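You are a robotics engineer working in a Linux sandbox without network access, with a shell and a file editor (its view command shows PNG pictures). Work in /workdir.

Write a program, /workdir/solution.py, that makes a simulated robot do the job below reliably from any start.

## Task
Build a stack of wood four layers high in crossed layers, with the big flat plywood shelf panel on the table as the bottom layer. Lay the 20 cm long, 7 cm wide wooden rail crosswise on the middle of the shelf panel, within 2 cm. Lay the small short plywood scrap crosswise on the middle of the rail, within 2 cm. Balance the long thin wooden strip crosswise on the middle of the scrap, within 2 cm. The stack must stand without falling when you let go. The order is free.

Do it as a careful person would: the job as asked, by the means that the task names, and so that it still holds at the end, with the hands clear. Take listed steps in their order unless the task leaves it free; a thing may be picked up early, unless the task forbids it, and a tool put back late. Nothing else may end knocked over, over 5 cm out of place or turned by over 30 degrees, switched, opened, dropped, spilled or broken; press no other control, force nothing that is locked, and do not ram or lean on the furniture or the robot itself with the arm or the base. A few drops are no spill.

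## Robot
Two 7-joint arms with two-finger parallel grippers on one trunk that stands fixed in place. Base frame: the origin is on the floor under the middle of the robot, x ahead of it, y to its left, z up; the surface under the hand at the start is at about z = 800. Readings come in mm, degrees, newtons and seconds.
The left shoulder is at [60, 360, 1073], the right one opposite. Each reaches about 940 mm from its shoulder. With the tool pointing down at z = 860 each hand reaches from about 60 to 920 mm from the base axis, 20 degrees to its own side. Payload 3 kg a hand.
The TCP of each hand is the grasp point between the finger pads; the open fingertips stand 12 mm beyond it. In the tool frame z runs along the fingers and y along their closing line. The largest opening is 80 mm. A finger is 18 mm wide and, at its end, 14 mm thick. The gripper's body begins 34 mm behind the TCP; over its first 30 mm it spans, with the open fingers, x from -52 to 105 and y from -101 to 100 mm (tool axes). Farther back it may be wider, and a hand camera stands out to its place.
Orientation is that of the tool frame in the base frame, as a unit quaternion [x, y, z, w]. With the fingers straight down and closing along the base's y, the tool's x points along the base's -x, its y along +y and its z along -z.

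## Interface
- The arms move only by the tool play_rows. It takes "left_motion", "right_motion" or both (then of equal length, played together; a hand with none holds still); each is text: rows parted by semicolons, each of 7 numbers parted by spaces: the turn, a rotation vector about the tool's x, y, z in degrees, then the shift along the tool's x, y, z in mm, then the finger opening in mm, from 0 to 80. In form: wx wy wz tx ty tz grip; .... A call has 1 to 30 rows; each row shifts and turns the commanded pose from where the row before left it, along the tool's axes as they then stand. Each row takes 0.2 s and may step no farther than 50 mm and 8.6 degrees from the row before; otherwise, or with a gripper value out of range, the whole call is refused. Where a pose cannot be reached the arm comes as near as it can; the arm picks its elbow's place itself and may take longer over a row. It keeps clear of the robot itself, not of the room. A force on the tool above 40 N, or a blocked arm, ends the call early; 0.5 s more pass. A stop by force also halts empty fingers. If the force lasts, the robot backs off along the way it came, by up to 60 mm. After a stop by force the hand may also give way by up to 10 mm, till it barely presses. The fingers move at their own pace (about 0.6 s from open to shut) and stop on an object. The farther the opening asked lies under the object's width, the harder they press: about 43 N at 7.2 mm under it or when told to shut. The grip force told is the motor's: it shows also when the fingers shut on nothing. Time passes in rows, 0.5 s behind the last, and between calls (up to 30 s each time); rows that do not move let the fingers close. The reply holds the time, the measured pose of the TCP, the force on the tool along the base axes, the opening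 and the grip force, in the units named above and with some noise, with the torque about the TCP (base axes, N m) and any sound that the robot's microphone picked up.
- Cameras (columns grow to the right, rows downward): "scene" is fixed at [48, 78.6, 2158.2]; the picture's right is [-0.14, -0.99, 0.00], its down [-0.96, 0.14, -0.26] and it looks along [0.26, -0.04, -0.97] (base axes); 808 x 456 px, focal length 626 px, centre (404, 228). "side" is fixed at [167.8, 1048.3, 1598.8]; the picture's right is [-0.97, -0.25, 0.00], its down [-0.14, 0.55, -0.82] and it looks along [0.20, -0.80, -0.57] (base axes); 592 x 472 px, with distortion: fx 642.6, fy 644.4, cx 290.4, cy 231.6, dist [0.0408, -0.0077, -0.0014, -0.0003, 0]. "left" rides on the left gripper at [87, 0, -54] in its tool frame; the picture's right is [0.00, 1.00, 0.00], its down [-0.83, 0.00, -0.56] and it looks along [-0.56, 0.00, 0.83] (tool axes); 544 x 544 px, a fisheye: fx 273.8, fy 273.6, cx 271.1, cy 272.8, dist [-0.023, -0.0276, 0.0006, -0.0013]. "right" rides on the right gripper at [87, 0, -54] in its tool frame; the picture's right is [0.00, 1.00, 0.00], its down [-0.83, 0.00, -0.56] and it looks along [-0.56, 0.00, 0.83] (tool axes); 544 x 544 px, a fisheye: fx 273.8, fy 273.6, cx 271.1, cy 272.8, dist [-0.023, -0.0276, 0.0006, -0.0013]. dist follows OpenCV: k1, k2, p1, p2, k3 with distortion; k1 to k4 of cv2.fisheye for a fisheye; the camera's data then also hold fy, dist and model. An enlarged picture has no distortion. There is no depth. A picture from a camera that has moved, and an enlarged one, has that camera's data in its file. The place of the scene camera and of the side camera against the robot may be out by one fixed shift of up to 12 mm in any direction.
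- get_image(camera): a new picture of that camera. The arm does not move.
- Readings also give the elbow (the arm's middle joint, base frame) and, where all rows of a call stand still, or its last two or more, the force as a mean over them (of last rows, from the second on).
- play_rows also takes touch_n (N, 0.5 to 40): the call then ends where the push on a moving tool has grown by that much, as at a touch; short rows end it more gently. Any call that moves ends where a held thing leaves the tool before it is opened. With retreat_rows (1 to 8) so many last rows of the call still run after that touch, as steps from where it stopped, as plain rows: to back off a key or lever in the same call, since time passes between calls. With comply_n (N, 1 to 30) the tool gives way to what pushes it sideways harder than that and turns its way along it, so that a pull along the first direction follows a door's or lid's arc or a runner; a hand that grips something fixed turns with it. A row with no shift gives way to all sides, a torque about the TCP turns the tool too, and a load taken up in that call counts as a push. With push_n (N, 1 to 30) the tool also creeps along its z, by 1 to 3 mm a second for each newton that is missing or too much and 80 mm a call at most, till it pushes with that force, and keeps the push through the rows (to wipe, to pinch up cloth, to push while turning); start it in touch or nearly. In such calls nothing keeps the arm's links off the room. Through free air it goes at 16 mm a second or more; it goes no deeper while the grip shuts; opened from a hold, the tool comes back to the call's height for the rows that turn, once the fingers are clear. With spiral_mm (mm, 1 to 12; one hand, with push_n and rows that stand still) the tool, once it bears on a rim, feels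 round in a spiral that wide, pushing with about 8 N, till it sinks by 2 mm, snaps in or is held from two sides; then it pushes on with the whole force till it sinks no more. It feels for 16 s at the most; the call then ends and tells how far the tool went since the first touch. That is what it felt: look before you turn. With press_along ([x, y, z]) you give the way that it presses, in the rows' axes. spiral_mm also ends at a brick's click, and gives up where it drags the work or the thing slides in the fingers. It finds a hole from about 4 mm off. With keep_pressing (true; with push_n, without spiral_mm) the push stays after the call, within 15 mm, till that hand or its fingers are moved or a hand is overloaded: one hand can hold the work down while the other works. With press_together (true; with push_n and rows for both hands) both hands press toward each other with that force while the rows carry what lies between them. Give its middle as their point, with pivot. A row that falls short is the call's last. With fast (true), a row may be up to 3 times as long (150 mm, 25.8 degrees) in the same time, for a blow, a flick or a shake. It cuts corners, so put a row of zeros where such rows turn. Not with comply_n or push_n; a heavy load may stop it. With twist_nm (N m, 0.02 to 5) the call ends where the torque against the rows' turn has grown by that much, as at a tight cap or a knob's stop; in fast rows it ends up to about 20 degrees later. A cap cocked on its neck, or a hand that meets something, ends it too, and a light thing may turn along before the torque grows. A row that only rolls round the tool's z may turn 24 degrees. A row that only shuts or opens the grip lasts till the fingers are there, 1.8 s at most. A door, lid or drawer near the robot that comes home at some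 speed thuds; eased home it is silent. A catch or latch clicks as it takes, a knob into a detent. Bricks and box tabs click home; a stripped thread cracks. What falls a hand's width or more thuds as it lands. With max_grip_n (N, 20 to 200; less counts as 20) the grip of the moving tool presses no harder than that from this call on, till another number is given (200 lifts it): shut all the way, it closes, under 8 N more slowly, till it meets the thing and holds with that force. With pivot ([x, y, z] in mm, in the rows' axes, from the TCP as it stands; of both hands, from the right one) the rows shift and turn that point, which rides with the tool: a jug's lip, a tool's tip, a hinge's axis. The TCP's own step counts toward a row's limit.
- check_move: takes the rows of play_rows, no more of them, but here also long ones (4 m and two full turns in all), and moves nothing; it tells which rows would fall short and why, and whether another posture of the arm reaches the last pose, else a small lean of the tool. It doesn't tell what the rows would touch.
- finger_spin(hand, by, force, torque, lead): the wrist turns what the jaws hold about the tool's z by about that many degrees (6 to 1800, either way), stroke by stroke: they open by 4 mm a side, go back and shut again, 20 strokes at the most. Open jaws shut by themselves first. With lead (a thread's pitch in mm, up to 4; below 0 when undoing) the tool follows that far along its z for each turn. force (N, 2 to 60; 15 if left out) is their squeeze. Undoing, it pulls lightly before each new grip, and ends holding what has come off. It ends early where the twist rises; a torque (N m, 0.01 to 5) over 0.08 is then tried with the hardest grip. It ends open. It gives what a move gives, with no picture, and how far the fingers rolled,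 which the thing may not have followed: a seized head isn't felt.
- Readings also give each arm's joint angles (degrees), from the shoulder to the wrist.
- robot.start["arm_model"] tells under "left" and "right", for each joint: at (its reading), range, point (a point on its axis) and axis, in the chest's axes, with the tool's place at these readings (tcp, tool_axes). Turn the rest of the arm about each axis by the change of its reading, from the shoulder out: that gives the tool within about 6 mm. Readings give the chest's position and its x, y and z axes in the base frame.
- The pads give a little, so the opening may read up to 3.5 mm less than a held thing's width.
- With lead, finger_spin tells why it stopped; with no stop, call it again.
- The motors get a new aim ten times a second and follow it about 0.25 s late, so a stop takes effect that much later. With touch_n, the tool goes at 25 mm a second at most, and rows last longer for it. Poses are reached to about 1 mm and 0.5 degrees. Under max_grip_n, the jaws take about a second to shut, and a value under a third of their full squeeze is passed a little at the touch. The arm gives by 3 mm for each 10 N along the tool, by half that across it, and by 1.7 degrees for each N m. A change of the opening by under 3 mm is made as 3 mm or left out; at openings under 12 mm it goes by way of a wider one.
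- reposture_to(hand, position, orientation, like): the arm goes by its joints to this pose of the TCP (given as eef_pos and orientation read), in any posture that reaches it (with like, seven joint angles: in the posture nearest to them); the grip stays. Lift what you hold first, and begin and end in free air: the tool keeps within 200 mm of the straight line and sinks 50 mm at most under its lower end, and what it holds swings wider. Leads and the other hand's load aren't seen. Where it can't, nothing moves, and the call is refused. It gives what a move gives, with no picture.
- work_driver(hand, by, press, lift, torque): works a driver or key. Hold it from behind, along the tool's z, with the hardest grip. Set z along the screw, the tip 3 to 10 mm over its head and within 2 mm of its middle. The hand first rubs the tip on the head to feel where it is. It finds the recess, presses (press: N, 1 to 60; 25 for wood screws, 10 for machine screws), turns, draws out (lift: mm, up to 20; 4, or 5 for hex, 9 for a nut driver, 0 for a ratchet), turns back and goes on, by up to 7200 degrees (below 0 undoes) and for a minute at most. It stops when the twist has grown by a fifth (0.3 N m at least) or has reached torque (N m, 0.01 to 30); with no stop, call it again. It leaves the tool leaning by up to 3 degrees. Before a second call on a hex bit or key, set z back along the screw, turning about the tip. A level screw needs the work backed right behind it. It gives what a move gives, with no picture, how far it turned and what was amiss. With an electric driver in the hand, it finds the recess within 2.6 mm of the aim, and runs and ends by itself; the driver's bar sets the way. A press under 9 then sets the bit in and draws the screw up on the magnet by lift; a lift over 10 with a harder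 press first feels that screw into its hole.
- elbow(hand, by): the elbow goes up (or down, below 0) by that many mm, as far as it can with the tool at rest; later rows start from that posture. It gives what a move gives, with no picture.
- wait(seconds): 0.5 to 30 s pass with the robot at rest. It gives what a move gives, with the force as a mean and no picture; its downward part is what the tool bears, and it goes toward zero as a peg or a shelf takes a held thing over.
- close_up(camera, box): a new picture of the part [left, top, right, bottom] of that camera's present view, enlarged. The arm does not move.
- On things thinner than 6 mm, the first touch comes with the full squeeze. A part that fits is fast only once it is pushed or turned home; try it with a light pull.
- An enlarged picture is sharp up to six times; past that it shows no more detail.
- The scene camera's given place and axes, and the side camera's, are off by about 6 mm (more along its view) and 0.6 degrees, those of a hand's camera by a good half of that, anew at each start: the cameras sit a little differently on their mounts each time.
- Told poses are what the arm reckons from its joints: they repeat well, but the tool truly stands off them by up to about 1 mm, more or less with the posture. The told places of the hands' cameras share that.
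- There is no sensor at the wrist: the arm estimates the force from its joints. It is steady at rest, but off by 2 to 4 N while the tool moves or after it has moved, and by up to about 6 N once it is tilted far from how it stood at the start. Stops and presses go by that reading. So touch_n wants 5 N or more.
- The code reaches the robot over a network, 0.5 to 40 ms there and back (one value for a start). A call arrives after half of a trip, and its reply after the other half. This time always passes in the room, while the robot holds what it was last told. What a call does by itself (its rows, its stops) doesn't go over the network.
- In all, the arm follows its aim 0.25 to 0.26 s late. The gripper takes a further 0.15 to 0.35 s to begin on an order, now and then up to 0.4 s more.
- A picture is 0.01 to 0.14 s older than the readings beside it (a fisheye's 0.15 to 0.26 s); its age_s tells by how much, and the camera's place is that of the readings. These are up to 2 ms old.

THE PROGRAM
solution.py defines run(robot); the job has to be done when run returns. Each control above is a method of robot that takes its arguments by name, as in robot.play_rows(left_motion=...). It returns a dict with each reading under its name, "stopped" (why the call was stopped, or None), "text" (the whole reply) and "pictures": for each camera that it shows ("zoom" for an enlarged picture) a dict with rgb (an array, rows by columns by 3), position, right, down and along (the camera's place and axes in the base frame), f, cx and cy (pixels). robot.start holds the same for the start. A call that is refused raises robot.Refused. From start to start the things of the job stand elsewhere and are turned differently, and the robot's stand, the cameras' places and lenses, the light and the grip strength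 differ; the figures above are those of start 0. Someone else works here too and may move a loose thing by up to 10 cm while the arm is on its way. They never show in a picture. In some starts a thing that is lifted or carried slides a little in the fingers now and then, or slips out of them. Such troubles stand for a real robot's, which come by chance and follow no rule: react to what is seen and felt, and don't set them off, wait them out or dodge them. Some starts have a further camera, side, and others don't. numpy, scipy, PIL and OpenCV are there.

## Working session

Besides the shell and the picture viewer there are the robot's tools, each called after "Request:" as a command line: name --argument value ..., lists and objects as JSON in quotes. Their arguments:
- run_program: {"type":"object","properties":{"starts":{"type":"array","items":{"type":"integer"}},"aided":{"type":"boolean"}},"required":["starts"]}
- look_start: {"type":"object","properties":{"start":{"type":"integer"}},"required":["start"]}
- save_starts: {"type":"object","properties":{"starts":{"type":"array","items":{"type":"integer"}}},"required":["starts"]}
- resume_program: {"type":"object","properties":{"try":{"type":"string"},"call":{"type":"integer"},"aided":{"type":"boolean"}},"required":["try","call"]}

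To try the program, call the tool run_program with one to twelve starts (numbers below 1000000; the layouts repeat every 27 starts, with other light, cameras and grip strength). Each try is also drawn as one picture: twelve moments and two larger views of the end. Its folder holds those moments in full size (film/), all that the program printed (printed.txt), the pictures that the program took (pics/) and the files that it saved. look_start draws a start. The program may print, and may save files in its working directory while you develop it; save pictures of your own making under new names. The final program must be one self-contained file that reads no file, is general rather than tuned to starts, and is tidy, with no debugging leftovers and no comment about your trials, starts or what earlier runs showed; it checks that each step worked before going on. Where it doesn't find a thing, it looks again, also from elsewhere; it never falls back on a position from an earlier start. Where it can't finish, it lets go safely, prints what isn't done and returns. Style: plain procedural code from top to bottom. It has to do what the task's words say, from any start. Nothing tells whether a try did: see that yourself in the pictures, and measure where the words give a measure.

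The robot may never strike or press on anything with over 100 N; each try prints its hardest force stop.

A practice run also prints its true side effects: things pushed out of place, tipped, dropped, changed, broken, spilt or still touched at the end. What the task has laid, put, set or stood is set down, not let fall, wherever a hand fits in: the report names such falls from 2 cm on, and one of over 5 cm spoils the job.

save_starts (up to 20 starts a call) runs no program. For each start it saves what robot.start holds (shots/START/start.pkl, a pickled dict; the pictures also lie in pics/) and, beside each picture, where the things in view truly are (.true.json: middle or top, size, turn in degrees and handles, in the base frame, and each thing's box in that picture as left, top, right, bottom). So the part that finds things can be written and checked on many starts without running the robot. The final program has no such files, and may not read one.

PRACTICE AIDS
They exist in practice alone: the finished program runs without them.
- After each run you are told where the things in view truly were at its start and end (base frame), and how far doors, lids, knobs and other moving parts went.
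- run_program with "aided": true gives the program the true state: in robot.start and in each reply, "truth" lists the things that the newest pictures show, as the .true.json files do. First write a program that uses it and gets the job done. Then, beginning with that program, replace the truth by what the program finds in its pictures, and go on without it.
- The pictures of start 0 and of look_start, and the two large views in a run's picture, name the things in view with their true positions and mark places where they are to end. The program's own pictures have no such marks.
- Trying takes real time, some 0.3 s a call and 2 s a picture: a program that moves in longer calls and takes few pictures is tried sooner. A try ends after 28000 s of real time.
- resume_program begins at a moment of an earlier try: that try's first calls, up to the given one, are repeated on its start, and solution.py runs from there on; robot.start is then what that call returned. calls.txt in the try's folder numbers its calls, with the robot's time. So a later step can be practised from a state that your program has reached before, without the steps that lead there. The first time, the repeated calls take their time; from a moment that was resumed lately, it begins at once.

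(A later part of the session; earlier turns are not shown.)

Request:
run_program --starts '[21,3,4,9,8,25,144]' --aided true

```text
start 21: the program ran to its end; ended at 205 s after 106 calls; force stops 0; side effects: none; picture: runs/030_start21/film.png
truly, at the start (base frame, mm): fir rail middle [320.0, 160.0, 809.0], turned -180.0 degrees; plywood shelf panel middle [360.0, -170.0, 809.0], turned 90.0 degrees; plywood scrap middle [670.0, 311.0, 809.0], turned -180.0 degrees; fir trim strip middle [454.0, 349.0, 806.0], turned -180.0 degrees; brad nailer middle [556.0, 60.0, 966.0], turned 78.0 degrees; beige brad nailer trigger middle [550.0, 32.0, 960.0], slid to -0.0 (shut 0.0, open 7.0); beige brad nailer depth dial middle [597.0, 149.0, 1068.0], turned to 90.0 degrees (shut 0.0, open 180.0); beige brad nailer safety tip middle [582.0, 182.0, 1058.0], slid to -0.0 (shut 0.0, open 7.0); beige impact driver square bit middle [677.0, 42.0, 1008.0], turned to 0.0 degrees (shut 0.0, open 360.0); pack two left latch middle [506.0, 17.0, 824.0], turned to -0.0 degrees (shut 0.0, open 8.0); battery pack middle [545.0, 9.0, 821.0], turned 78.0 degrees; pack two right latch middle [584.0, 1.0, 824.0], turned to -0.0 degrees (shut 0.0, open 8.0); screw carton lid middle [656.0, 217.0, 1035.0], turned to 147.1 degrees (shut 0.0, open 175.0); tape measure middle [515.0, 165.0, 833.0], turned 160.0 degrees; screw carton first flap middle [728.0, 148.0, 1030.0], turned to 55.0 degrees (shut 0.0, open 170.0); impact driver middle [738.0, -61.0, 942.0], turned 121.0 degrees
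truly, at the end (base frame, mm): fir rail middle [360.0, -170.0, 827.0], turned -180.0 degrees; plywood shelf panel middle [360.0, -170.0, 809.0], turned 90.0 degrees; plywood scrap middle [360.0, -172.0, 845.0], turned 90.0 degrees; fir trim strip middle [359.0, -171.0, 860.0], turned -180.0 degrees; beige brad nailer trigger middle [550.0, 32.0, 960.0], slid to -0.0 (shut 0.0, open 7.0); brad nailer middle [556.0, 60.0, 966.0], turned 78.0 degrees; pack two left latch middle [506.0, 17.0, 824.0], turned to -0.0 degrees (shut 0.0, open 8.0); battery pack middle [545.0, 9.0, 821.0], turned 78.0 degrees; pack two right latch middle [584.0, 1.0, 824.0], turned to -0.0 degrees (shut 0.0, open 8.0); beige brad nailer depth dial middle [597.0, 149.0, 1068.0], turned to 90.0 degrees (shut 0.0, open 180.0); beige impact driver square bit middle [677.0, 42.0, 1008.0], turned to 0.0 degrees (shut 0.0, open 360.0); glue bottle middle [645.0, -55.0, 817.0], turned -12.0 degrees; beige brad nailer safety tip middle [582.0, 182.0, 1058.0], slid to -0.0 (shut 0.0, open 7.0); tape measure middle [515.0, 165.0, 833.0], turned 160.0 degrees; beige impact driver direction switch middle [733.0, -61.0, 971.0], slid to 4.0 (shut -4.0, open 4.0); glue bottle cap middle [659.0, 11.0, 817.0], turned -12.0 degrees
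truly, parts that move: beige brad nailer trigger slides from 0 (shut) to 7 (open) mm: -0 at the start, -0 to -0 on the way, -0 at the end; beige brad nailer depth dial turns from 0 (shut) to 180 (open) degrees: 90 at the start, 90 to 90 on the way, 90 at the end; beige brad nailer safety tip slides from 0 (shut) to 7 (open) mm: -0 at the start, -0 to -0 on the way, -0 at the end; beige impact driver square bit turns from 0 (shut) to 360 (open) degrees: 0 at the start, 0 to 0 on the way, 0 at the end; pack two left latch turns from 0 (shut) to 8 (open) degrees: -0 at the start, -0 to -0 on the way, -0 at the end; pack two right latch turns from 0 (shut) to 8 (open) degrees: -0 at the start, -0 to -0 on the way, -0 at the end; screw carton lid turns from 0 (shut) to 175 (open) degrees: 147.1 at the start, 147.1 to 147.1 on the way, 147.1 at the end; screw carton first flap turns from 0 (shut) to 170 (open) degrees: 55 at the start, 55 to 55 on the way, 55 at the end
The stack stands.
calls 106 surveys 1 real 263

start 3: the program ran to its end; ended at 213 s after 107 calls; force stops 0; side effects: none; picture: runs/030_start3/film.png
truly, at the start (base frame, mm): fir rail middle [363.0, 159.0, 809.0], turned -180.0 degrees; plywood shelf panel middle [368.0, -147.0, 809.0], turned 97.0 degrees; plywood scrap middle [727.0, 340.0, 809.0], turned -180.0 degrees; fir trim strip middle [543.0, 243.0, 806.0], turned -180.0 degrees; brad nailer middle [606.0, 60.0, 966.0], turned 78.0 degrees; beige brad nailer trigger middle [600.0, 32.0, 960.0], slid to -0.0 (shut 0.0, open 7.0); beige brad nailer safety tip middle [632.0, 182.0, 1058.0], slid to -0.0 (shut 0.0, open 7.0); pack two left latch middle [556.0, 17.0, 824.0], turned to -0.0 degrees (shut 0.0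, open 8.0); beige brad nailer depth dial middle [647.0, 149.0, 1068.0], turned to 90.0 degrees (shut 0.0, open 180.0); battery pack middle [595.0, 9.0, 821.0], turned 78.0 degrees; beige impact driver square bit middle [727.0, 42.0, 1008.0], turned to 0.0 degrees (shut 0.0, open 360.0); screw carton lid middle [706.0, 217.0, 1035.0], turned to 147.1 degrees (shut 0.0, open 175.0); tape measure middle [565.0, 165.0, 833.0], turned 160.0 degrees; glue bottle middle [695.0, -55.0, 817.0], turned -12.0 degrees; glue bottle cap middle [709.0, 11.0, 817.0], turned -12.0 degrees; beige impact driver trigger middle [786.0, -56.0, 949.0], slid to -0.0 (shut 0.0, open 7.0)
truly, at the end (base frame, mm): fir rail middle [367.0, -145.0, 827.0], turned -173.0 degrees; plywood shelf panel middle [368.0, -147.0, 809.0], turned 97.0 degrees; plywood scrap middle [367.0, -146.0, 845.0], turned 97.0 degrees; fir trim strip middle [364.0, -145.0, 860.0], turned -173.0 degrees; beige brad nailer trigger middle [600.0, 32.0, 960.0], slid to -0.0 (shut 0.0, open 7.0); brad nailer middle [606.0, 60.0, 966.0], turned 78.0 degrees; pack two left latch middle [556.0, 17.0, 824.0], turned to -0.0 degrees (shut 0.0, open 8.0); battery pack middle [595.0, 9.0, 821.0], turned 78.0 degrees; beige brad nailer depth dial middle [647.0, 149.0, 1068.0], turned to 90.0 degrees (shut 0.0, open 180.0); beige brad nailer safety tip middle [632.0, 182.0, 1058.0], slid to -0.0 (shut 0.0, open 7.0); tape measure middle [565.0, 165.0, 833.0], turned 160.0 degrees; beige impact driver square bit middle [727.0, 42.0, 1008.0], turned to 0.0 degrees (shut 0.0, open 360.0); glue bottle middle [695.0, -55.0, 817.0], turned -12.0 degrees; glue bottle cap middle [709.0, 11.0, 817.0], turned -12.0 degrees; beige impact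 driver trigger middle [786.0, -56.0, 949.0], slid to -0.0 (shut 0.0, open 7.0); impact driver middle [788.0, -61.0, 942.0], turned 121.0 degrees
truly, parts that move: beige brad nailer trigger slides from 0 (shut) to 7 (open) mm: -0 at the start, -0 to -0 on the way, -0 at the end; beige brad nailer safety tip slides from 0 (shut) to 7 (open) mm: -0 at the start, -0 to -0 on the way, -0 at the end; pack two left latch turns from 0 (shut) to 8 (open) degrees: -0 at the start, -0 to -0 on the way, -0 at the end; beige brad nailer depth dial turns from 0 (shut) to 180 (open) degrees: 90 at the start, 90 to 90 on the way, 90 at the end; beige impact driver square bit turns from 0 (shut) to 360 (open) degrees: 0 at the start, 0 to 0 on the way, 0 at the end; screw carton lid turns from 0 (shut) to 175 (open) degrees: 147.1 at the start, 147.1 to 147.1 on the way, 147.1 at the end; beige impact driver trigger slides from 0 (shut) to 7 (open) mm: -0 at the start, -0 to -0 on the way, -0 at the end; screw carton second flap turns from 0 (shut) to 170 (open) degrees: 36 at the start, 36 to 36 on the way, 36 at the end
The stack stands.
calls 107 surveys 1 real 261

start 4: the program ran to its end; ended at 209 s after 104 calls; force stops 0; side effects: none; picture: runs/030_start4/film.png
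truly, at the start (base frame, mm): fir rail middle [426.0, 297.0, 809.0], turned -180.0 degrees; plywood shelf panel middle [372.0, -119.0, 809.0], turned 89.0 degrees; plywood scrap middle [716.0, 356.0, 809.0], turned 180.0 degrees; fir trim strip middle [457.0, 233.0, 806.0], turned 180.0 degrees; brad nailer middle [606.0, 59.0, 966.0], turned 78.0 degrees; beige brad nailer trigger middle [600.0, 31.0, 960.0], slid to -0.0 (shut 0.0, open 7.0); pack two left latch middle [556.0, 17.0, 824.0], turned to -0.0 degrees (shut 0.0, open 8.0); beige brad nailer depth dial middle [647.0, 149.0, 1068.0], turned to 90.0 degrees (shut 0.0, open 180.0); beige impact driver square bit middle [727.0, 42.0, 1008.0], turned to 0.0 degrees (shut 0.0, open 360.0); battery pack middle [595.0, 9.0, 821.0], turned 78.0 degrees; beige brad nailer safety tip middle [632.0, 182.0, 1058.0], slid to -0.0 (shut 0.0, open 7.0); tape measure middle [565.0, 165.0, 833.0], turned 160.0 degrees; beige impact driver direction switch middle [783.0, -61.0, 971.0], slid to 4.0 (shut -4.0, open 4.0); glue bottle middle [695.0, -56.0, 817.0], turned -12.0 degrees; beige impact driver trigger middle [785.0, -57.0, 949.0], slid to -0.0 (shut 0.0, open 7.0); impact driver middle [788.0, -61.0, 942.0], turned 120.0 degrees
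truly, at the end (base frame, mm): fir rail middle [372.0, -120.0, 827.0], turned 179.0 degrees; plywood shelf panel middle [372.0, -119.0, 809.0], turned 89.0 degrees; plywood scrap middle [371.0, -120.0, 845.0], turned 89.0 degrees; fir trim strip middle [371.0, -120.0, 860.0], turned 179.0 degrees; brad nailer middle [606.0, 59.0, 966.0], turned 78.0 degrees; pack two left latch middle [556.0, 17.0, 824.0], turned to -0.0 degrees (shut 0.0, open 8.0); battery pack middle [595.0, 9.0, 821.0], turned 78.0 degrees; beige brad nailer depth dial middle [647.0, 149.0, 1068.0], turned to 90.0 degrees (shut 0.0, open 180.0); beige brad nailer safety tip middle [632.0, 182.0, 1058.0], slid to -0.0 (shut 0.0, open 7.0); tape measure middle [565.0, 165.0, 833.0], turned 160.0 degrees; beige impact driver square bit middle [727.0, 42.0, 1008.0], turned to 0.0 degrees (shut 0.0, open 360.0); glue bottle middle [695.0, -56.0, 817.0], turned -12.0 degrees; glue bottle cap middle [709.0, 10.0, 817.0], turned -12.0 degrees; beige impact driver trigger middle [785.0, -57.0, 949.0], slid to -0.0 (shut 0.0, open 7.0); impact driver middle [788.0, -61.0, 942.0], turned 120.0 degrees; screw carton lid middle [706.0, 217.0, 1035.0], turned to 147.1 degrees (shut 0.0, open 175.0)
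truly, parts that move: beige brad nailer trigger slides from 0 (shut) to 7 (open) mm: -0 at the start, -0 to -0 on the way, -0 at the end; pack two left latch turns from 0 (shut) to 8 (open) degrees: -0 at the start, -0 to -0 on the way, -0 at the end; beige brad nailer depth dial turns from 0 (shut) to 180 (open) degrees: 90 at the start, 90 to 90 on the way, 90 at the end; beige impact driver square bit turns from 0 (shut) to 360 (open) degrees: 0 at the start, 0 to 0 on the way, 0 at the end; beige brad nailer safety tip slides from 0 (shut) to 7 (open) mm: -0 at the start, -0 to -0 on the way, -0 at the end; beige impact driver direction switch slides from -4 (shut) to 4 (open) mm: 4 at the start, 4 to 4 on the way, 4 at the end; beige impact driver trigger slides from 0 (shut) to 7 (open) mm: -0 at the start, -0 to -0 on the way, -0 at the end; screw carton lid turns from 0 (shut) to 175 (open) degrees: 147.1 at the start, 147.1 to 147.1 on the way, 147.1 at the end
The stack stands.
calls 104 surveys 1 real 271

start 9: the program ran to its end; ended at 197 s after 98 calls; force stops 0; side effects: none; picture: runs/030_start9/film.png
truly, at the start (base frame, mm): fir rail middle [366.0, 179.0, 809.0], turned -180.0 degrees; plywood shelf panel middle [410.0, -120.0, 809.0], turned 90.0 degrees; plywood scrap middle [699.0, 407.0, 809.0], turned 180.0 degrees; fir trim strip middle [365.0, 317.0, 806.0], turned 180.0 degrees; brad nailer middle [606.0, 109.0, 966.0], turned 78.0 degrees; beige brad nailer trigger middle [600.0, 81.0, 960.0], slid to -0.0 (shut 0.0, open 7.0); beige brad nailer safety tip middle [632.0, 232.0, 1058.0], slid to -0.0 (shut 0.0, open 7.0); tape measure middle [565.0, 215.0, 833.0], turned 160.0 degrees; beige brad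 nailer depth dial middle [647.0, 199.0, 1068.0], turned to 90.0 degrees (shut 0.0, open 180.0); pack two left latch middle [556.0, 67.0, 824.0], turned to -0.0 degrees (shut 0.0, open 8.0); screw carton lid middle [706.0, 267.0, 1035.0], turned to 147.1 degrees (shut 0.0, open 175.0); battery pack middle [595.0, 59.0, 821.0], turned 78.0 degrees; beige impact driver square bit middle [727.0, 92.0, 1008.0], turned to 0.0 degrees (shut 0.0, open 360.0); glue bottle middle [695.0, -6.0, 817.0], turned -12.0 degrees; screw carton second flap middle [799.0, 293.0, 1023.0], turned to 36.0 degrees (shut 0.0, open 170.0); screw carton first flap middle [778.0, 197.0, 1030.0], turned to 55.0 degrees (shut 0.0, open 170.0)
truly, at the end (base frame, mm): fir rail middle [411.0, -119.0, 827.0], turned -180.0 degrees; plywood shelf panel middle [410.0, -120.0, 809.0], turned 90.0 degrees; plywood scrap middle [412.0, -118.0, 845.0], turned 89.0 degrees; fir trim strip middle [412.0, -118.0, 860.0], turned 179.0 degrees; beige brad nailer trigger middle [600.0, 81.0, 960.0], slid to -0.0 (shut 0.0, open 7.0); brad nailer middle [606.0, 109.0, 966.0], turned 78.0 degrees; pack two left latch middle [556.0, 67.0, 824.0], turned to -0.0 degrees (shut 0.0, open 8.0); battery pack middle [595.0, 59.0, 821.0], turned 78.0 degrees; beige brad nailer depth dial middle [647.0, 199.0, 1068.0], turned to 90.0 degrees (shut 0.0, open 180.0); beige impact driver square bit middle [727.0, 92.0, 1008.0], turned to 0.0 degrees (shut 0.0, open 360.0); beige brad nailer safety tip middle [632.0, 232.0, 1058.0], slid to -0.0 (shut 0.0, open 7.0); glue bottle middle [695.0, -6.0, 817.0], turned -12.0 degrees; tape measure middle [565.0, 215.0, 833.0], turned 160.0 degrees; beige impact driver direction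 switch middle [783.0, -11.0, 971.0], slid to 4.0 (shut -4.0, open 4.0); glue bottle cap middle [709.0, 60.0, 817.0], turned -12.0 degrees; beige impact driver trigger middle [785.0, -7.0, 949.0], slid to -0.0 (shut 0.0, open 7.0)
truly, parts that move: beige brad nailer trigger slides from 0 (shut) to 7 (open) mm: -0 at the start, -0 to -0 on the way, -0 at the end; beige brad nailer safety tip slides from 0 (shut) to 7 (open) mm: -0 at the start, -0 to -0 on the way, -0 at the end; beige brad nailer depth dial turns from 0 (shut) to 180 (open) degrees: 90 at the start, 90 to 90 on the way, 90 at the end; pack two left latch turns from 0 (shut) to 8 (open) degrees: -0 at the start, -0 to -0 on the way, -0 at the end; screw carton lid turns from 0 (shut) to 175 (open) degrees: 147.1 at the start, 147.1 to 147.1 on the way, 147.1 at the end; beige impact driver square bit turns from 0 (shut) to 360 (open) degrees: 0 at the start, 0 to 0 on the way, 0 at the end; screw carton second flap turns from 0 (shut) to 170 (open) degrees: 36 at the start, 36 to 36 on the way, 36 at the end; screw carton first flap turns from 0 (shut) to 170 (open) degrees: 55 at the start, 55 to 55 on the way, 55 at the end
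The stack stands.
calls 98 surveys 1 real 269

start 8: the program ran to its end; ended at 202 s after 99 calls; force stops 0; side effects: none; picture: runs/030_start8/film.png
truly, at the start (base frame, mm): fir rail middle [411.0, 186.0, 809.0], turned -180.0 degrees; plywood shelf panel middle [369.0, -170.0, 809.0], turned -88.0 degrees; plywood scrap middle [759.0, 414.0, 809.0], turned -180.0 degrees; fir trim strip middle [410.0, 344.0, 806.0], turned -180.0 degrees; brad nailer middle [606.0, 110.0, 966.0], turned 78.0 degrees; beige brad nailer trigger middle [600.0, 82.0, 960.0], slid to -0.0 (shut 0.0, open 7.0); beige brad nailer depth dial middle [647.0, 199.0, 1068.0], turned to 90.0 degrees (shut 0.0, open 180.0); beige impact driver square bit middle [727.0, 92.0, 1008.0], turned to 0.0 degrees (shut 0.0, open 360.0); beige brad nailer safety tip middle [632.0, 232.0, 1058.0], slid to -0.0 (shut 0.0, open 7.0); pack two left latch middle [556.0, 67.0, 824.0], turned to -0.0 degrees (shut 0.0, open 8.0); battery pack middle [595.0, 59.0, 821.0], turned 78.0 degrees; screw carton lid middle [706.0, 267.0, 1035.0], turned to 147.1 degrees (shut 0.0, open 175.0); beige impact driver trigger middle [786.0, -6.0, 949.0], slid to -0.0 (shut 0.0, open 7.0); impact driver middle [788.0, -11.0, 942.0], turned 121.0 degrees; screw carton first flap middle [778.0, 198.0, 1030.0], turned to 55.0 degrees (shut 0.0, open 170.0); tape measure middle [565.0, 215.0, 833.0], turned 160.0 degrees
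truly, at the end (base frame, mm): fir rail middle [368.0, -169.0, 827.0], turned -178.0 degrees; plywood shelf panel middle [369.0, -170.0, 809.0], turned -88.0 degrees; plywood scrap middle [369.0, -167.0, 845.0], turned 92.0 degrees; fir trim strip middle [368.0, -165.0, 860.0], turned -178.0 degrees; beige brad nailer trigger middle [600.0, 82.0, 960.0], slid to -0.0 (shut 0.0, open 7.0); brad nailer middle [606.0, 110.0, 966.0], turned 78.0 degrees; pack two left latch middle [556.0, 67.0, 824.0], turned to -0.0 degrees (shut 0.0, open 8.0); battery pack middle [595.0, 59.0, 821.0], turned 78.0 degrees; glue bottle middle [695.0, -5.0, 817.0], turned -12.0 degrees; beige brad nailer depth dial middle [647.0, 199.0, 1068.0], turned to 90.0 degrees (shut 0.0, open 180.0); beige impact driver square bit middle [727.0, 92.0, 1008.0], turned to 0.0 degrees (shut 0.0, open 360.0); tape measure middle [565.0, 215.0, 833.0], turned 160.0 degrees; beige brad nailer safety tip middle [632.0, 232.0, 1058.0], slid to -0.0 (shut 0.0, open 7.0); glue bottle cap middle [709.0, 61.0, 817.0], turned -12.0 degrees; beige impact driver trigger middle [786.0, -6.0, 949.0], slid to -0.0 (shut 0.0, open 7.0); impact driver middle [788.0, -11.0, 942.0], turned 121.0 degrees
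truly, parts that move: beige brad nailer trigger slides from 0 (shut) to 7 (open) mm: -0 at the start, -0 to -0 on the way, -0 at the end; beige brad nailer depth dial turns from 0 (shut) to 180 (open) degrees: 90 at the start, 90 to 90 on the way, 90 at the end; beige impact driver square bit turns from 0 (shut) to 360 (open) degrees: 0 at the start, 0 to 0 on the way, 0 at the end; beige brad nailer safety tip slides from 0 (shut) to 7 (open) mm: -0 at the start, -0 to -0 on the way, -0 at the end; pack two left latch turns from 0 (shut) to 8 (open) degrees: -0 at the start, -0 to -0 on the way, -0 at the end; screw carton lid turns from 0 (shut) to 175 (open) degrees: 147.1 at the start, 147.1 to 147.1 on the way, 147.1 at the end; beige impact driver trigger slides from 0 (shut) to 7 (open) mm: -0 at the start, -0 to -0 on the way, -0 at the end; screw carton first flap turns from 0 (shut) to 170 (open) degrees: 55 at the start, 55 to 55 on the way, 55 at the end
The stack stands.
calls 99 surveys 1 real 261

start 25: the program ran to its end; ended at 294 s after 154 calls; force stops 0; side effects: screw box lid was changed; picture: runs/030_start25/film.png
truly, at the start (base frame, mm): fir rail middle [485.0, 298.0, 809.0], turned -180.0 degrees; plywood shelf panel middle [360.0, -170.0, 809.0], turned 90.0 degrees; plywood scrap middle [718.0, 362.0, 809.0], turned 180.0 degrees; fir trim strip middle [349.0, 361.0, 806.0], turned 180.0 degrees; beige impact driver square bit middle [677.0, 42.0, 1008.0], turned to 0.0 degrees (shut 0.0, open 360.0); brad nailer middle [556.0, 59.0, 966.0], turned 78.0 degrees; beige brad nailer trigger middle [550.0, 31.0, 960.0], slid to -0.0 (shut 0.0, open 7.0); beige impact driver direction switch middle [733.0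, -61.0, 971.0], slid to 4.0 (shut -4.0, open 4.0); impact driver middle [738.0, -61.0, 942.0], turned 120.0 degrees; beige impact driver trigger middle [735.0, -57.0, 949.0], slid to -0.0 (shut 0.0, open 7.0); beige brad nailer depth dial middle [597.0, 149.0, 1068.0], turned to 90.0 degrees (shut 0.0, open 180.0); screw carton first flap middle [728.0, 147.0, 1030.0], turned to 55.0 degrees (shut 0.0, open 170.0); beige brad nailer safety tip middle [582.0, 182.0, 1058.0], slid to -0.0 (shut 0.0, open 7.0); pack two right latch middle [584.0, 1.0, 824.0], turned to -0.0 degrees (shut 0.0, open 8.0); glue bottle middle [645.0, -56.0, 817.0], turned -12.0 degrees; glue bottle cap middle [659.0, 10.0, 817.0], turned -12.0 degrees
truly, at the end (base frame, mm): fir rail middle [359.0, -170.0, 827.0], turned -180.0 degrees; plywood shelf panel middle [360.0, -170.0, 809.0], turned 90.0 degrees; plywood scrap middle [360.0, -170.0, 845.0], turned 90.0 degrees; fir trim strip middle [360.0, -169.0, 860.0], turned -180.0 degrees; beige brad nailer trigger middle [550.0, 31.0, 960.0], slid to -0.0 (shut 0.0, open 7.0); brad nailer middle [556.0, 59.0, 966.0], turned 78.0 degrees; pack two left latch middle [506.0, 17.0, 824.0], turned to -0.0 degrees (shut 0.0, open 8.0); battery pack middle [545.0, 9.0, 821.0], turned 78.0 degrees; pack two right latch middle [584.0, 1.0, 824.0], turned to -0.0 degrees (shut 0.0, open 8.0); beige brad nailer depth dial middle [597.0, 149.0, 1068.0], turned to 90.0 degrees (shut 0.0, open 180.0); beige impact driver square bit middle [677.0, 42.0, 1008.0], turned to 0.0 degrees (shut 0.0, open 360.0); beige brad nailer safety tip middle [582.0, 182.0, 1058.0], slid to -0.0 (shut 0.0, open 7.0); glue bottle middle [645.0, -56.0, 817.0], turned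 -12.0 degrees; tape measure middle [515.0, 165.0, 833.0], turned 160.0 degrees; glue bottle cap middle [659.0, 10.0, 817.0], turned -12.0 degrees; beige impact driver trigger middle [735.0, -57.0, 949.0], slid to -0.0 (shut 0.0, open 7.0)
truly, parts that move: beige impact driver square bit turns from 0 (shut) to 360 (open) degrees: 0 at the start, 0 to 0 on the way, 0 at the end; beige brad nailer trigger slides from 0 (shut) to 7 (open) mm: -0 at the start, -0 to -0 on the way, -0 at the end; beige impact driver direction switch slides from -4 (shut) to 4 (open) mm: 4 at the start, 4 to 4 on the way, 4 at the end; beige impact driver trigger slides from 0 (shut) to 7 (open) mm: -0 at the start, -0 to -0 on the way, -0 at the end; beige brad nailer depth dial turns from 0 (shut) to 180 (open) degrees: 90 at the start, 90 to 90 on the way, 90 at the end; screw carton first flap turns from 0 (shut) to 170 (open) degrees: 55 at the start, 55 to 55 on the way, 55 at the end; beige brad nailer safety tip slides from 0 (shut) to 7 (open) mm: -0 at the start, -0 to -0 on the way, -0 at the end; pack two right latch turns from 0 (shut) to 8 (open) degrees: -0 at the start, -0 to -0 on the way, -0 at the end
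LEANT 66
LEANT 67
The stack stands.
calls 154 surveys 2 real 387

start 144: the program ran to its end; ended at 207 s after 98 calls; force stops 0; side effects: none; picture: runs/030_start144/film.png
truly, at the start (base frame, mm): fir rail middle [366.0, 179.0, 809.0], turned -180.0 degrees; plywood shelf panel middle [410.0, -120.0, 809.0], turned 90.0 degrees; plywood scrap middle [699.0, 407.0, 809.0], turned -180.0 degrees; fir trim strip middle [365.0, 317.0, 806.0], turned -180.0 degrees; brad nailer middle [606.0, 110.0, 966.0], turned 78.0 degrees; beige brad nailer trigger middle [600.0, 82.0, 960.0], slid to -0.0 (shut 0.0, open 7.0); pack two left latch middle [556.0, 67.0, 824.0], turned to -0.0 degrees (shut 0.0, open 8.0); battery pack middle [595.0, 59.0, 821.0], turned 78.0 degrees; beige brad nailer depth dial middle [647.0, 199.0, 1068.0], turned to 90.0 degrees (shut 0.0, open 180.0); beige impact driver square bit middle [727.0, 92.0, 1008.0], turned to 0.0 degrees (shut 0.0, open 360.0); pack two right latch middle [634.0, 51.0, 824.0], turned to -0.0 degrees (shut 0.0, open 8.0); beige brad nailer safety tip middle [632.0, 232.0, 1058.0], slid to -0.0 (shut 0.0, open 7.0); tape measure middle [565.0, 215.0, 833.0], turned 160.0 degrees; glue bottle middle [695.0, -5.0, 817.0], turned -12.0 degrees; beige impact driver trigger middle [786.0, -6.0, 949.0], slid to -0.0 (shut 0.0, open 7.0); glue bottle cap middle [709.0, 61.0, 817.0], turned -12.0 degrees
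truly, at the end (base frame, mm): fir rail middle [410.0, -118.0, 827.0], turned 180.0 degrees; plywood shelf panel middle [410.0, -120.0, 809.0], turned 90.0 degrees; plywood scrap middle [410.0, -121.0, 845.0], turned 89.0 degrees; fir trim strip middle [410.0, -120.0, 860.0], turned 180.0 degrees; beige brad nailer trigger middle [600.0, 82.0, 960.0], slid to -0.0 (shut 0.0, open 7.0); brad nailer middle [606.0, 110.0, 966.0], turned 78.0 degrees; pack two left latch middle [556.0, 67.0, 824.0], turned to -0.0 degrees (shut 0.0, open 8.0); battery pack middle [595.0, 59.0, 821.0], turned 78.0 degrees; pack two right latch middle [634.0, 51.0, 824.0], turned to -0.0 degrees (shut 0.0, open 8.0); beige brad nailer depth dial middle [647.0, 199.0, 1068.0], turned to 90.0 degrees (shut 0.0, open 180.0); beige impact driver square bit middle [727.0, 92.0, 1008.0], turned to 0.0 degrees (shut 0.0, open 360.0); glue bottle middle [695.0, -5.0, 817.0], turned -12.0 degrees; beige brad nailer safety tip middle [632.0, 232.0, 1058.0], slid to -0.0 (shut 0.0, open 7.0); tape measure middle [565.0, 215.0, 833.0], turned 160.0 degrees; glue bottle cap middle [709.0, 61.0, 817.0], turned -12.0 degrees; beige impact driver trigger middle [786.0, -6.0, 949.0], slid to -0.0 (shut 0.0, open 7.0)
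truly, parts that move: beige brad nailer trigger slides from 0 (shut) to 7 (open) mm: -0 at the start, -0 to -0 on the way, -0 at the end; pack two left latch turns from 0 (shut) to 8 (open) degrees: -0 at the start, -0 to -0 on the way, -0 at the end; beige brad nailer depth dial turns from 0 (shut) to 180 (open) degrees: 90 at the start, 90 to 90 on the way, 90 at the end; beige impact driver square bit turns from 0 (shut) to 360 (open) degrees: 0 at the start, 0 to 0 on the way, 0 at the end; pack two right latch turns from 0 (shut) to 8 (open) degrees: -0 at the start, -0 to -0 on the way, -0 at the end; beige brad nailer safety tip slides from 0 (shut) to 7 (open) mm: -0 at the start, -0 to -0 on the way, -0 at the end; beige impact driver trigger slides from 0 (shut) to 7 (open) mm: -0 at the start, -0 to -0 on the way, -0 at the end; screw carton lid turns from 0 (shut) to 175 (open) degrees: 147.1 at the start, 147.1 to 147.1 on the way, 147.1 at the end
The stack stands.
calls 98 surveys 1 real 293
```

```bash
cd /workdir/dev && awk '{n=substr($1,2,length($1)-2)+0} n>=20 && n<=80' /workdir/runs/030_start25/log.txt | sed -e 's/  */ /g' -e 's/\[ /[/g' | cut -c1-330
```

```text
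[21] . play_rows rows 6 [765.4 328.7 1234.2 -15.3 -11.2 0.3] F [0.5 0.9 0.5] gap 0.0 elb 32 q [-19 25 29 66 -11 80 -8] 
[21] lift_elbow room 939 swing 32
[22] . play_rows rows 4 [756.3 342.4 1230.6 -20.8 -7.9 0.8] F [0.4 1.7 -0.7] gap 0.0 elb 32 q [-20 25 29 65 -11 84 -14] 
[22] lift_elbow room 939 swing 32
[23] . play_rows rows 7 [733.7 374.1 1225.6 -51.4 -2.9 0.6] F [-0.2 1.1 -1.1] gap 0.0 elb 38 q [-26 26 35 65 -13 91 -46] 
[23] lift_elbow room 939 swing 38
[24] . play_rows rows 8 [739. 393.5 1215.7 -90.1 0.1 0.1] F [-0.7 0.1 0.5] gap 0.0 elb 43 q [-27 30 38 61 -18 94 -85] 
[24] lift_elbow room 939 swing 43
[26] . play_rows rows 4 [692.2 380.8 1216.5 -90.1 0.1 0.1] F [0.8 1.2 0. ] gap 0.0 elb 38 q [-34 17 40 79 -11 88 -85] 
[26] lift_elbow room 939 swing 38
[28] . play_rows rows 4 [726. 345.1 1216.6 -90. 0.1 0.1] F [-0.3 1.1 -0.2] gap 0.0 elb 45 q [-26 26 39 67 -16 92 -80] 
[28] lift_elbow room 939 swing 45
[29] confirm panel 0.98 [358.6 -169.5 808.8] err(-1.4 0.5 -0.2 -0.0) | rail 0.94 [482.9 297.3 809.5] err(-2.1 -0.7 0.5 0.0) | scrap 0.87 [716.7 361.5 809. ] err(-1.3 -0.5 0.0 -0.2) | strip 0.87 [347.4 360.6 806. ] err(-1.6 -0.4 0.0 -0.2)
[29] survey True mount [-1.94, 1.16, -3.1, -0.38, 0.09, -0.0] panel [358.8 -169.7 808.8] 90 err(-1.2 0.3 -0.2 0.0) | rail [483.2 297.5 809.5] -0 err(-1.8 -0.5 0.5 -0.1) | scrap [716.7 361.4 809. ] 0 err(-1.3 -0.6 0.0 0.2) | strip [347.4 360.8 806. ] -0 err(-1.6 -0.2 0.0 -0.1)
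[29] plan_step rail cost 0.55 strain 0.00 [470.1 290.9 833.3 -90.1 -10. -4. ] shift [-55.4 -23. 0. ]
[30] . play_rows rows 5 [670.5 354.7 1131.2 -77.1 -10. 0.2] F [0.4 1. -0.2] gap 0.0 elb 28 q [-40 10 40 101 4 69 -78] 
[30] lift_elbow room 98 swing 28
[31] . play_rows rows 5 [600.6 352.4 1055. -80.3 -10.6 8.3] F [-0.2 1.4 0.3] gap 0.0 elb 21 q [-41 -6 39 129 18 47 -92] 
[31] lift_elbow room 118 swing 21
[32] . play_rows rows 6 [519.2 326.1 952.9 -89.9 -11.8 1.6] F [0. 0.2 0.1] gap 0.0 elb 26 q [-41 -7 43 144 25 42 -107] 
[32] lift_elbow room 129 swing 26
[33] . play_rows rows 5 [470.4 290. 878.1 -90. -10. -4. ] F [-1. -0.2 -0.4] gap 0.0 elb 3 q [-38 1 46 151 19 32 -99] 
[33] lift_elbow room 108 swing 3
[34] confirm rail 1.00 [484.5 296.4 809.5] err(-0.5 -1.6 0.5 0.0) | strip 1.00 [348.4 360.4 806. ] err(-0.6 -0.6 0.0 -0.1)
[34] plan_step rail cost 0.55 strain 0.00 [471.4 289.8 833.3 -90. -10. -4. ] shift [-55.4 -23. 0. ]
[35] . play_rows rows 3 [471.6 290. 878.3 -90. -10. -4. ] F [-0.4 0. -0.4] gap 0.0 elb 3 q [-38 1 46 151 18 32 -98] 
[35] lift_elbow room 107 swing 3
[36] . play_rows rows 10 touch [471.5 290.3 842. -90. -10.1 -3.9] F [-0.3 0.7 0.6] gap 0.0 elb 38 q [-36 9 43 151 10 25 -93] 
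[37] . play_rows rows 12 touch [471.2 289.8 833.2 -90. -10.1 -3.9] F [-1.3 -0.4 1.3] gap 0.0 elb 45 q [-35 11 41 151 8 24 -92] STOP stopped in row 8 (left hand): the force on the tool changed by as much as was asked; the commanded pose now lies on the row's line, as far along as the tool got 
[38] . play_rows rows 16 [417.4 268. 833.1 -90. -9.9 -3.7] F [-0.1 1.5 5.2] gap 0.0 elb 17 q [-37 4 50 160 22 20 -98] 
[39] . play_rows rows 6 [416.2 267.5 876.4 -90. -10. -4. ] F [0.3 -0.6 -0.3] gap 0.0 elb 41 q [-35 -9 50 159 34 33 -105] 
[40] confirm rail 1.00 [430.4 274.9 809.5] err(-0.6 -1.1 0.5 0.1)
[40] slide True
[40] plan_step rail cost 0.08 strain 0.01 [412.4 274.9 815.7 -179.9 -5. 0. ] shift None
[41] . play_rows rows 16 [413. 274.9 860.8 -180. -5. -0.1] F [0.2 -0.2 0.2] gap 80.0 elb 19 q [-28 -5 43 160 9 29 -173] 
[41] lift_elbow room 149 swing 19
[42] confirm rail 0.96 [430.4 275.7 809.5] err(-0.6 -0.3 0.5 -0.1) | strip 0.95 [348.3 361.3 806. ] err(-0.7 0.3 0.0 0.0)
[42] plan_step rail cost 0.04 strain 0.01 [412.4 275.8 815.7 -180.1 -5. 0. ] shift None
[43] . play_rows rows 3 [412. 275.7 860.9 -179.9 -5. -0.1] F [-0.2 -0.1 1.1] gap 80.0 elb 20 q [-28 -5 43 160 9 29 -174] 
[43] lift_elbow room 164 swing 20
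[44] . play_rows rows 18 touch [411.9 276. 815.4 -179.9 -5. 0.3] F [0.3 1.7 -0.8] gap 80.0 elb 38 q [-34 8 43 159 -13 20 -158] 
[45] . play_rows rows 5 [411.9 276.1 814.6 -180. -4.9 0.3] F [0.1 1.8 0.1] gap 69.8 elb 39 q [-33 8 42 159 -14 20 -158] 
[46] . play_rows rows 6 [412.3 275.3 850.8 -180. -5. 0.2] F [0.2 0.3 -1.8] gap 69.8 elb 11 q [-35 -2 50 160 7 27 -172] 
[46] take held [18.9 0.3 3.5]
[47] . play_rows rows 10 [345.5 147.5 849.2 -140. -4.8 0.4] F [-0.2 -0.6 -1.1] gap 69.8 elb 34 q [-25 -6 66 162 27 23 -125] 
[47] lift_elbow room 164 swing 34
[48] . play_rows rows 7 [321.9 66.2 850.6 -153.6 -5.2 0.2] F [0.4 0.8 -1.5] gap 69.8 elb 29 q [-22 5 68 157 1 23 -109] 
[48] lift_elbow room 184 swing 29
[49] . play_rows rows 9 [329.8 -62.7 849.5 -165.7 -5. -0. ] F [0. -0.3 -0.9] gap 69.8 elb 105 q [4 24 50 135 -26 33 -92] 
[50] . elbow rows 1 [329.8 -62.7 849.8 -165.7 -5. -0. ] F [-0.4 0.9 -0.9] gap 69.8 elb 42 q [30 17 26 136 -5 30 -107] 
[50] lift_elbow room 135 swing 42
[51] . play_rows rows 8 [340.8 -170. 850.9 -180.2 -5. -0.2] F [0.2 1.5 -1.5] gap 69.8 elb 63 q [36 31 26 114 -13 41 -111] 
[52] . elbow rows 1 [340.5 -169.9 851.1 -180.2 -5. -0.3] F [0. 1. -1.6] gap 69.8 elb 30 q [49 28 13 114 -3 41 -118] 
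[52] lift_elbow room 128 swing 30
[53] laying_pose held [18.9 0.3 3.5] pitch -4.9; change [-0.5 0.3 -1.1 0.1 0.1 0.3]
[53] aim True true held-expected [1. -0.3 -0.1] tilt 1
[54] . play_rows rows 3 [340.8 -168.1 850.3 -179.7 -5. 0.6] F [-0.4 1.5 -1.3] gap 69.8 elb 30 q [48 28 13 115 -2 39 -118] 
[55] . play_rows rows 30 touch [340.3 -169.6 832.1 -179.7 -5. 0.4] F [0.3 0.3 1. ] gap 69.8 elb 33 q [49 30 13 115 -3 38 -117] STOP stopped in row 15 (left hand): the force on the tool changed by as much as was asked; the commanded pose now lies on the row's line, as far along as the tool got 
[56] . play_rows rows 5 [340.3 -169.6 832.1 -179.7 -5. 0.4] F [0.2 0.5 1. ] gap 79.7 elb 33 q [49 30 13 115 -3 38 -117] 
[57] . play_rows rows 7 [339.6 -168.8 886.7 -179.7 -4.9 0.6] F [0. 1.4 -1.5] gap 79.7 elb 28 q [47 24 15 115 -2 43 -118] 
[58] . play_rows rows 30 [346.1 -234.6 1003.6 0. -0.1 -0.2] F [-0.8 0.1 0.1] gap 0.0 elb 18 q [74 23 -11 98 5 60 61] 
[58] lift_elbow room 138 swing 18
[60] . play_rows rows 6 [344.7 -104.8 1003.1 -0.1 0.3 -0. ] F [-1.6 1.1 0.1] gap 0.0 elb 5 q [71 4 -13 124 2 52 57] 
[60] lift_elbow room 157 swing 5
[61] confirm panel 1.00 [359. -168.8 808.8] err(-1.0 1.2 -0.2 -0.1) | rail 1.00 [358.4 -169.5 827.1] err(-0.6 0.5 0.1 0.2)
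[61] inspect True
[61] carry True
[61] plan_step scrap cost 1.64 strain 1.25 [707. 380.7 834. -29.8 -10. 12. ] shift [-97. -40.2 0. ]
[62] . play_rows rows 4 [358.6 -67.9 992.2 -0.7 -0.2 -9.2] F [-0.5 0.8 -0.3] gap 0.0 elb 2 q [68 -2 -14 135 8 39 48] 
[62] lift_elbow room 153 swing 2
[63] . play_rows rows 12 [462. 230.7 938.9 -21. -6.5 6.1] F [0.6 1.1 -0.3] gap 0.0 elb 39 q [50 -12 -33 154 -24 32 17] 
[63] lift_elbow room 146 swing 39
[64] . play_rows rows 8 [609.3 365.2 932.1 -38.1 -16.6 1.9] F [-1. -0.5 -0.1] gap 0.0 elb 49 q [47 12 -47 135 39 28 -69] 
[65] . elbow rows 1 [609.2 365.2 932.2 -38. -16.6 2. ] F [-1. -0.6 -0.1] gap 0.0 elb 49 q [47 12 -47 135 38 28 -69] 
[65] lift_elbow room 95 swing 49
[66] . play_rows rows 6 [700.7 380.1 883.4 -30.3 -10.2 11. ] F [0.2 0.7 -0.1] gap 0.0 elb 126 q [43 36 -44 116 40 29 -56] STOP stopped in row 6 (left hand): the arm was blocked; the commanded pose is now the measured one 
[66] LEANT ['the left forearm leant on something, up to 15 N']
[67] . play_rows rows 5 [642.7 368.6 924. -33.2 -7.7 9.5] F [-0.2 1.4 -0.8] gap 0.0 elb 104 q [55 24 -54 127 30 30 -52] 
[67] LEANT ['the left forearm leant on something, up to 7 N']
[68] . elbow rows 1 [642.9 368.9 924. -33.1 -7.6 9.6] F [0.2 0.6 0.5] gap 0.0 elb 49 q [34 16 -34 128 10 27 -39] 
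[68] lift_elbow room 31 swing 49
[69] . play_rows rows 5 [584.9 357.8 964.6 -36.2 -5.3 8.9] F [1.3 1.1 -0.1] gap 0.0 elb 4 q [40 1 -39 138 -6 32 -30] 
[69] lift_elbow room 31 swing 4
[70] . play_rows rows 6 [536.8 323.3 1058.3 -33.2 -11.1 -0.4] F [0.4 0.1 -1.4] gap 0.0 elb 60 q [39 -19 -35 140 -7 46 -24] 
[71] . elbow rows 1 [537. 323. 1058. -33.2 -11.1 -0.4] F [0.2 -0.6 -1.2] gap 0.0 elb 26 q [20 -16 -17 140 2 46 -31] 
[71] lift_elbow room 111 swing 26
[72] . play_rows rows 7 [502.6 297. 1149.7 -7.8 -0.3 -2.7] F [0.3 0.7 0.1] gap 0.0 elb 18 q [17 -21 -8 129 0 72 1] 
[72] lift_elbow room 153 swing 18
[73] . play_rows rows 5 [461.1 276. 1215.9 -0. 0.1 -0.1] F [0.4 0. -0.9] gap 0.0 elb 10 q [16 -27 -3 124 -1 82 13] 
[73] lift_elbow room 153 swing 10
[75] . play_rows rows 4 [412.1 262. 1215.8 0. -0.1 -0.1] F [-0.7 0.1 -0.4] gap 0.0 elb 3 q [17 -35 -1 131 0 84 16] 
[75] lift_elbow room 179 swing 3
[77] . play_rows rows 4 [448.7 226.3 1216.1 0. 0. -0.1] F [0. 0.9 0.1] gap 0.0 elb 4 q [17 -27 1 124 1 82 18] 
[77] lift_elbow room 180 swing 4
[79] . play_rows rows 9 [444.3 -10.6 1215.4 19.9 -0.1 0.3] F [-0.2 1. -1.1] gap 0.0 elb 9 q [22 -5 21 103 2 82 62] 
[79] lift_elbow room 114 swing 9
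```

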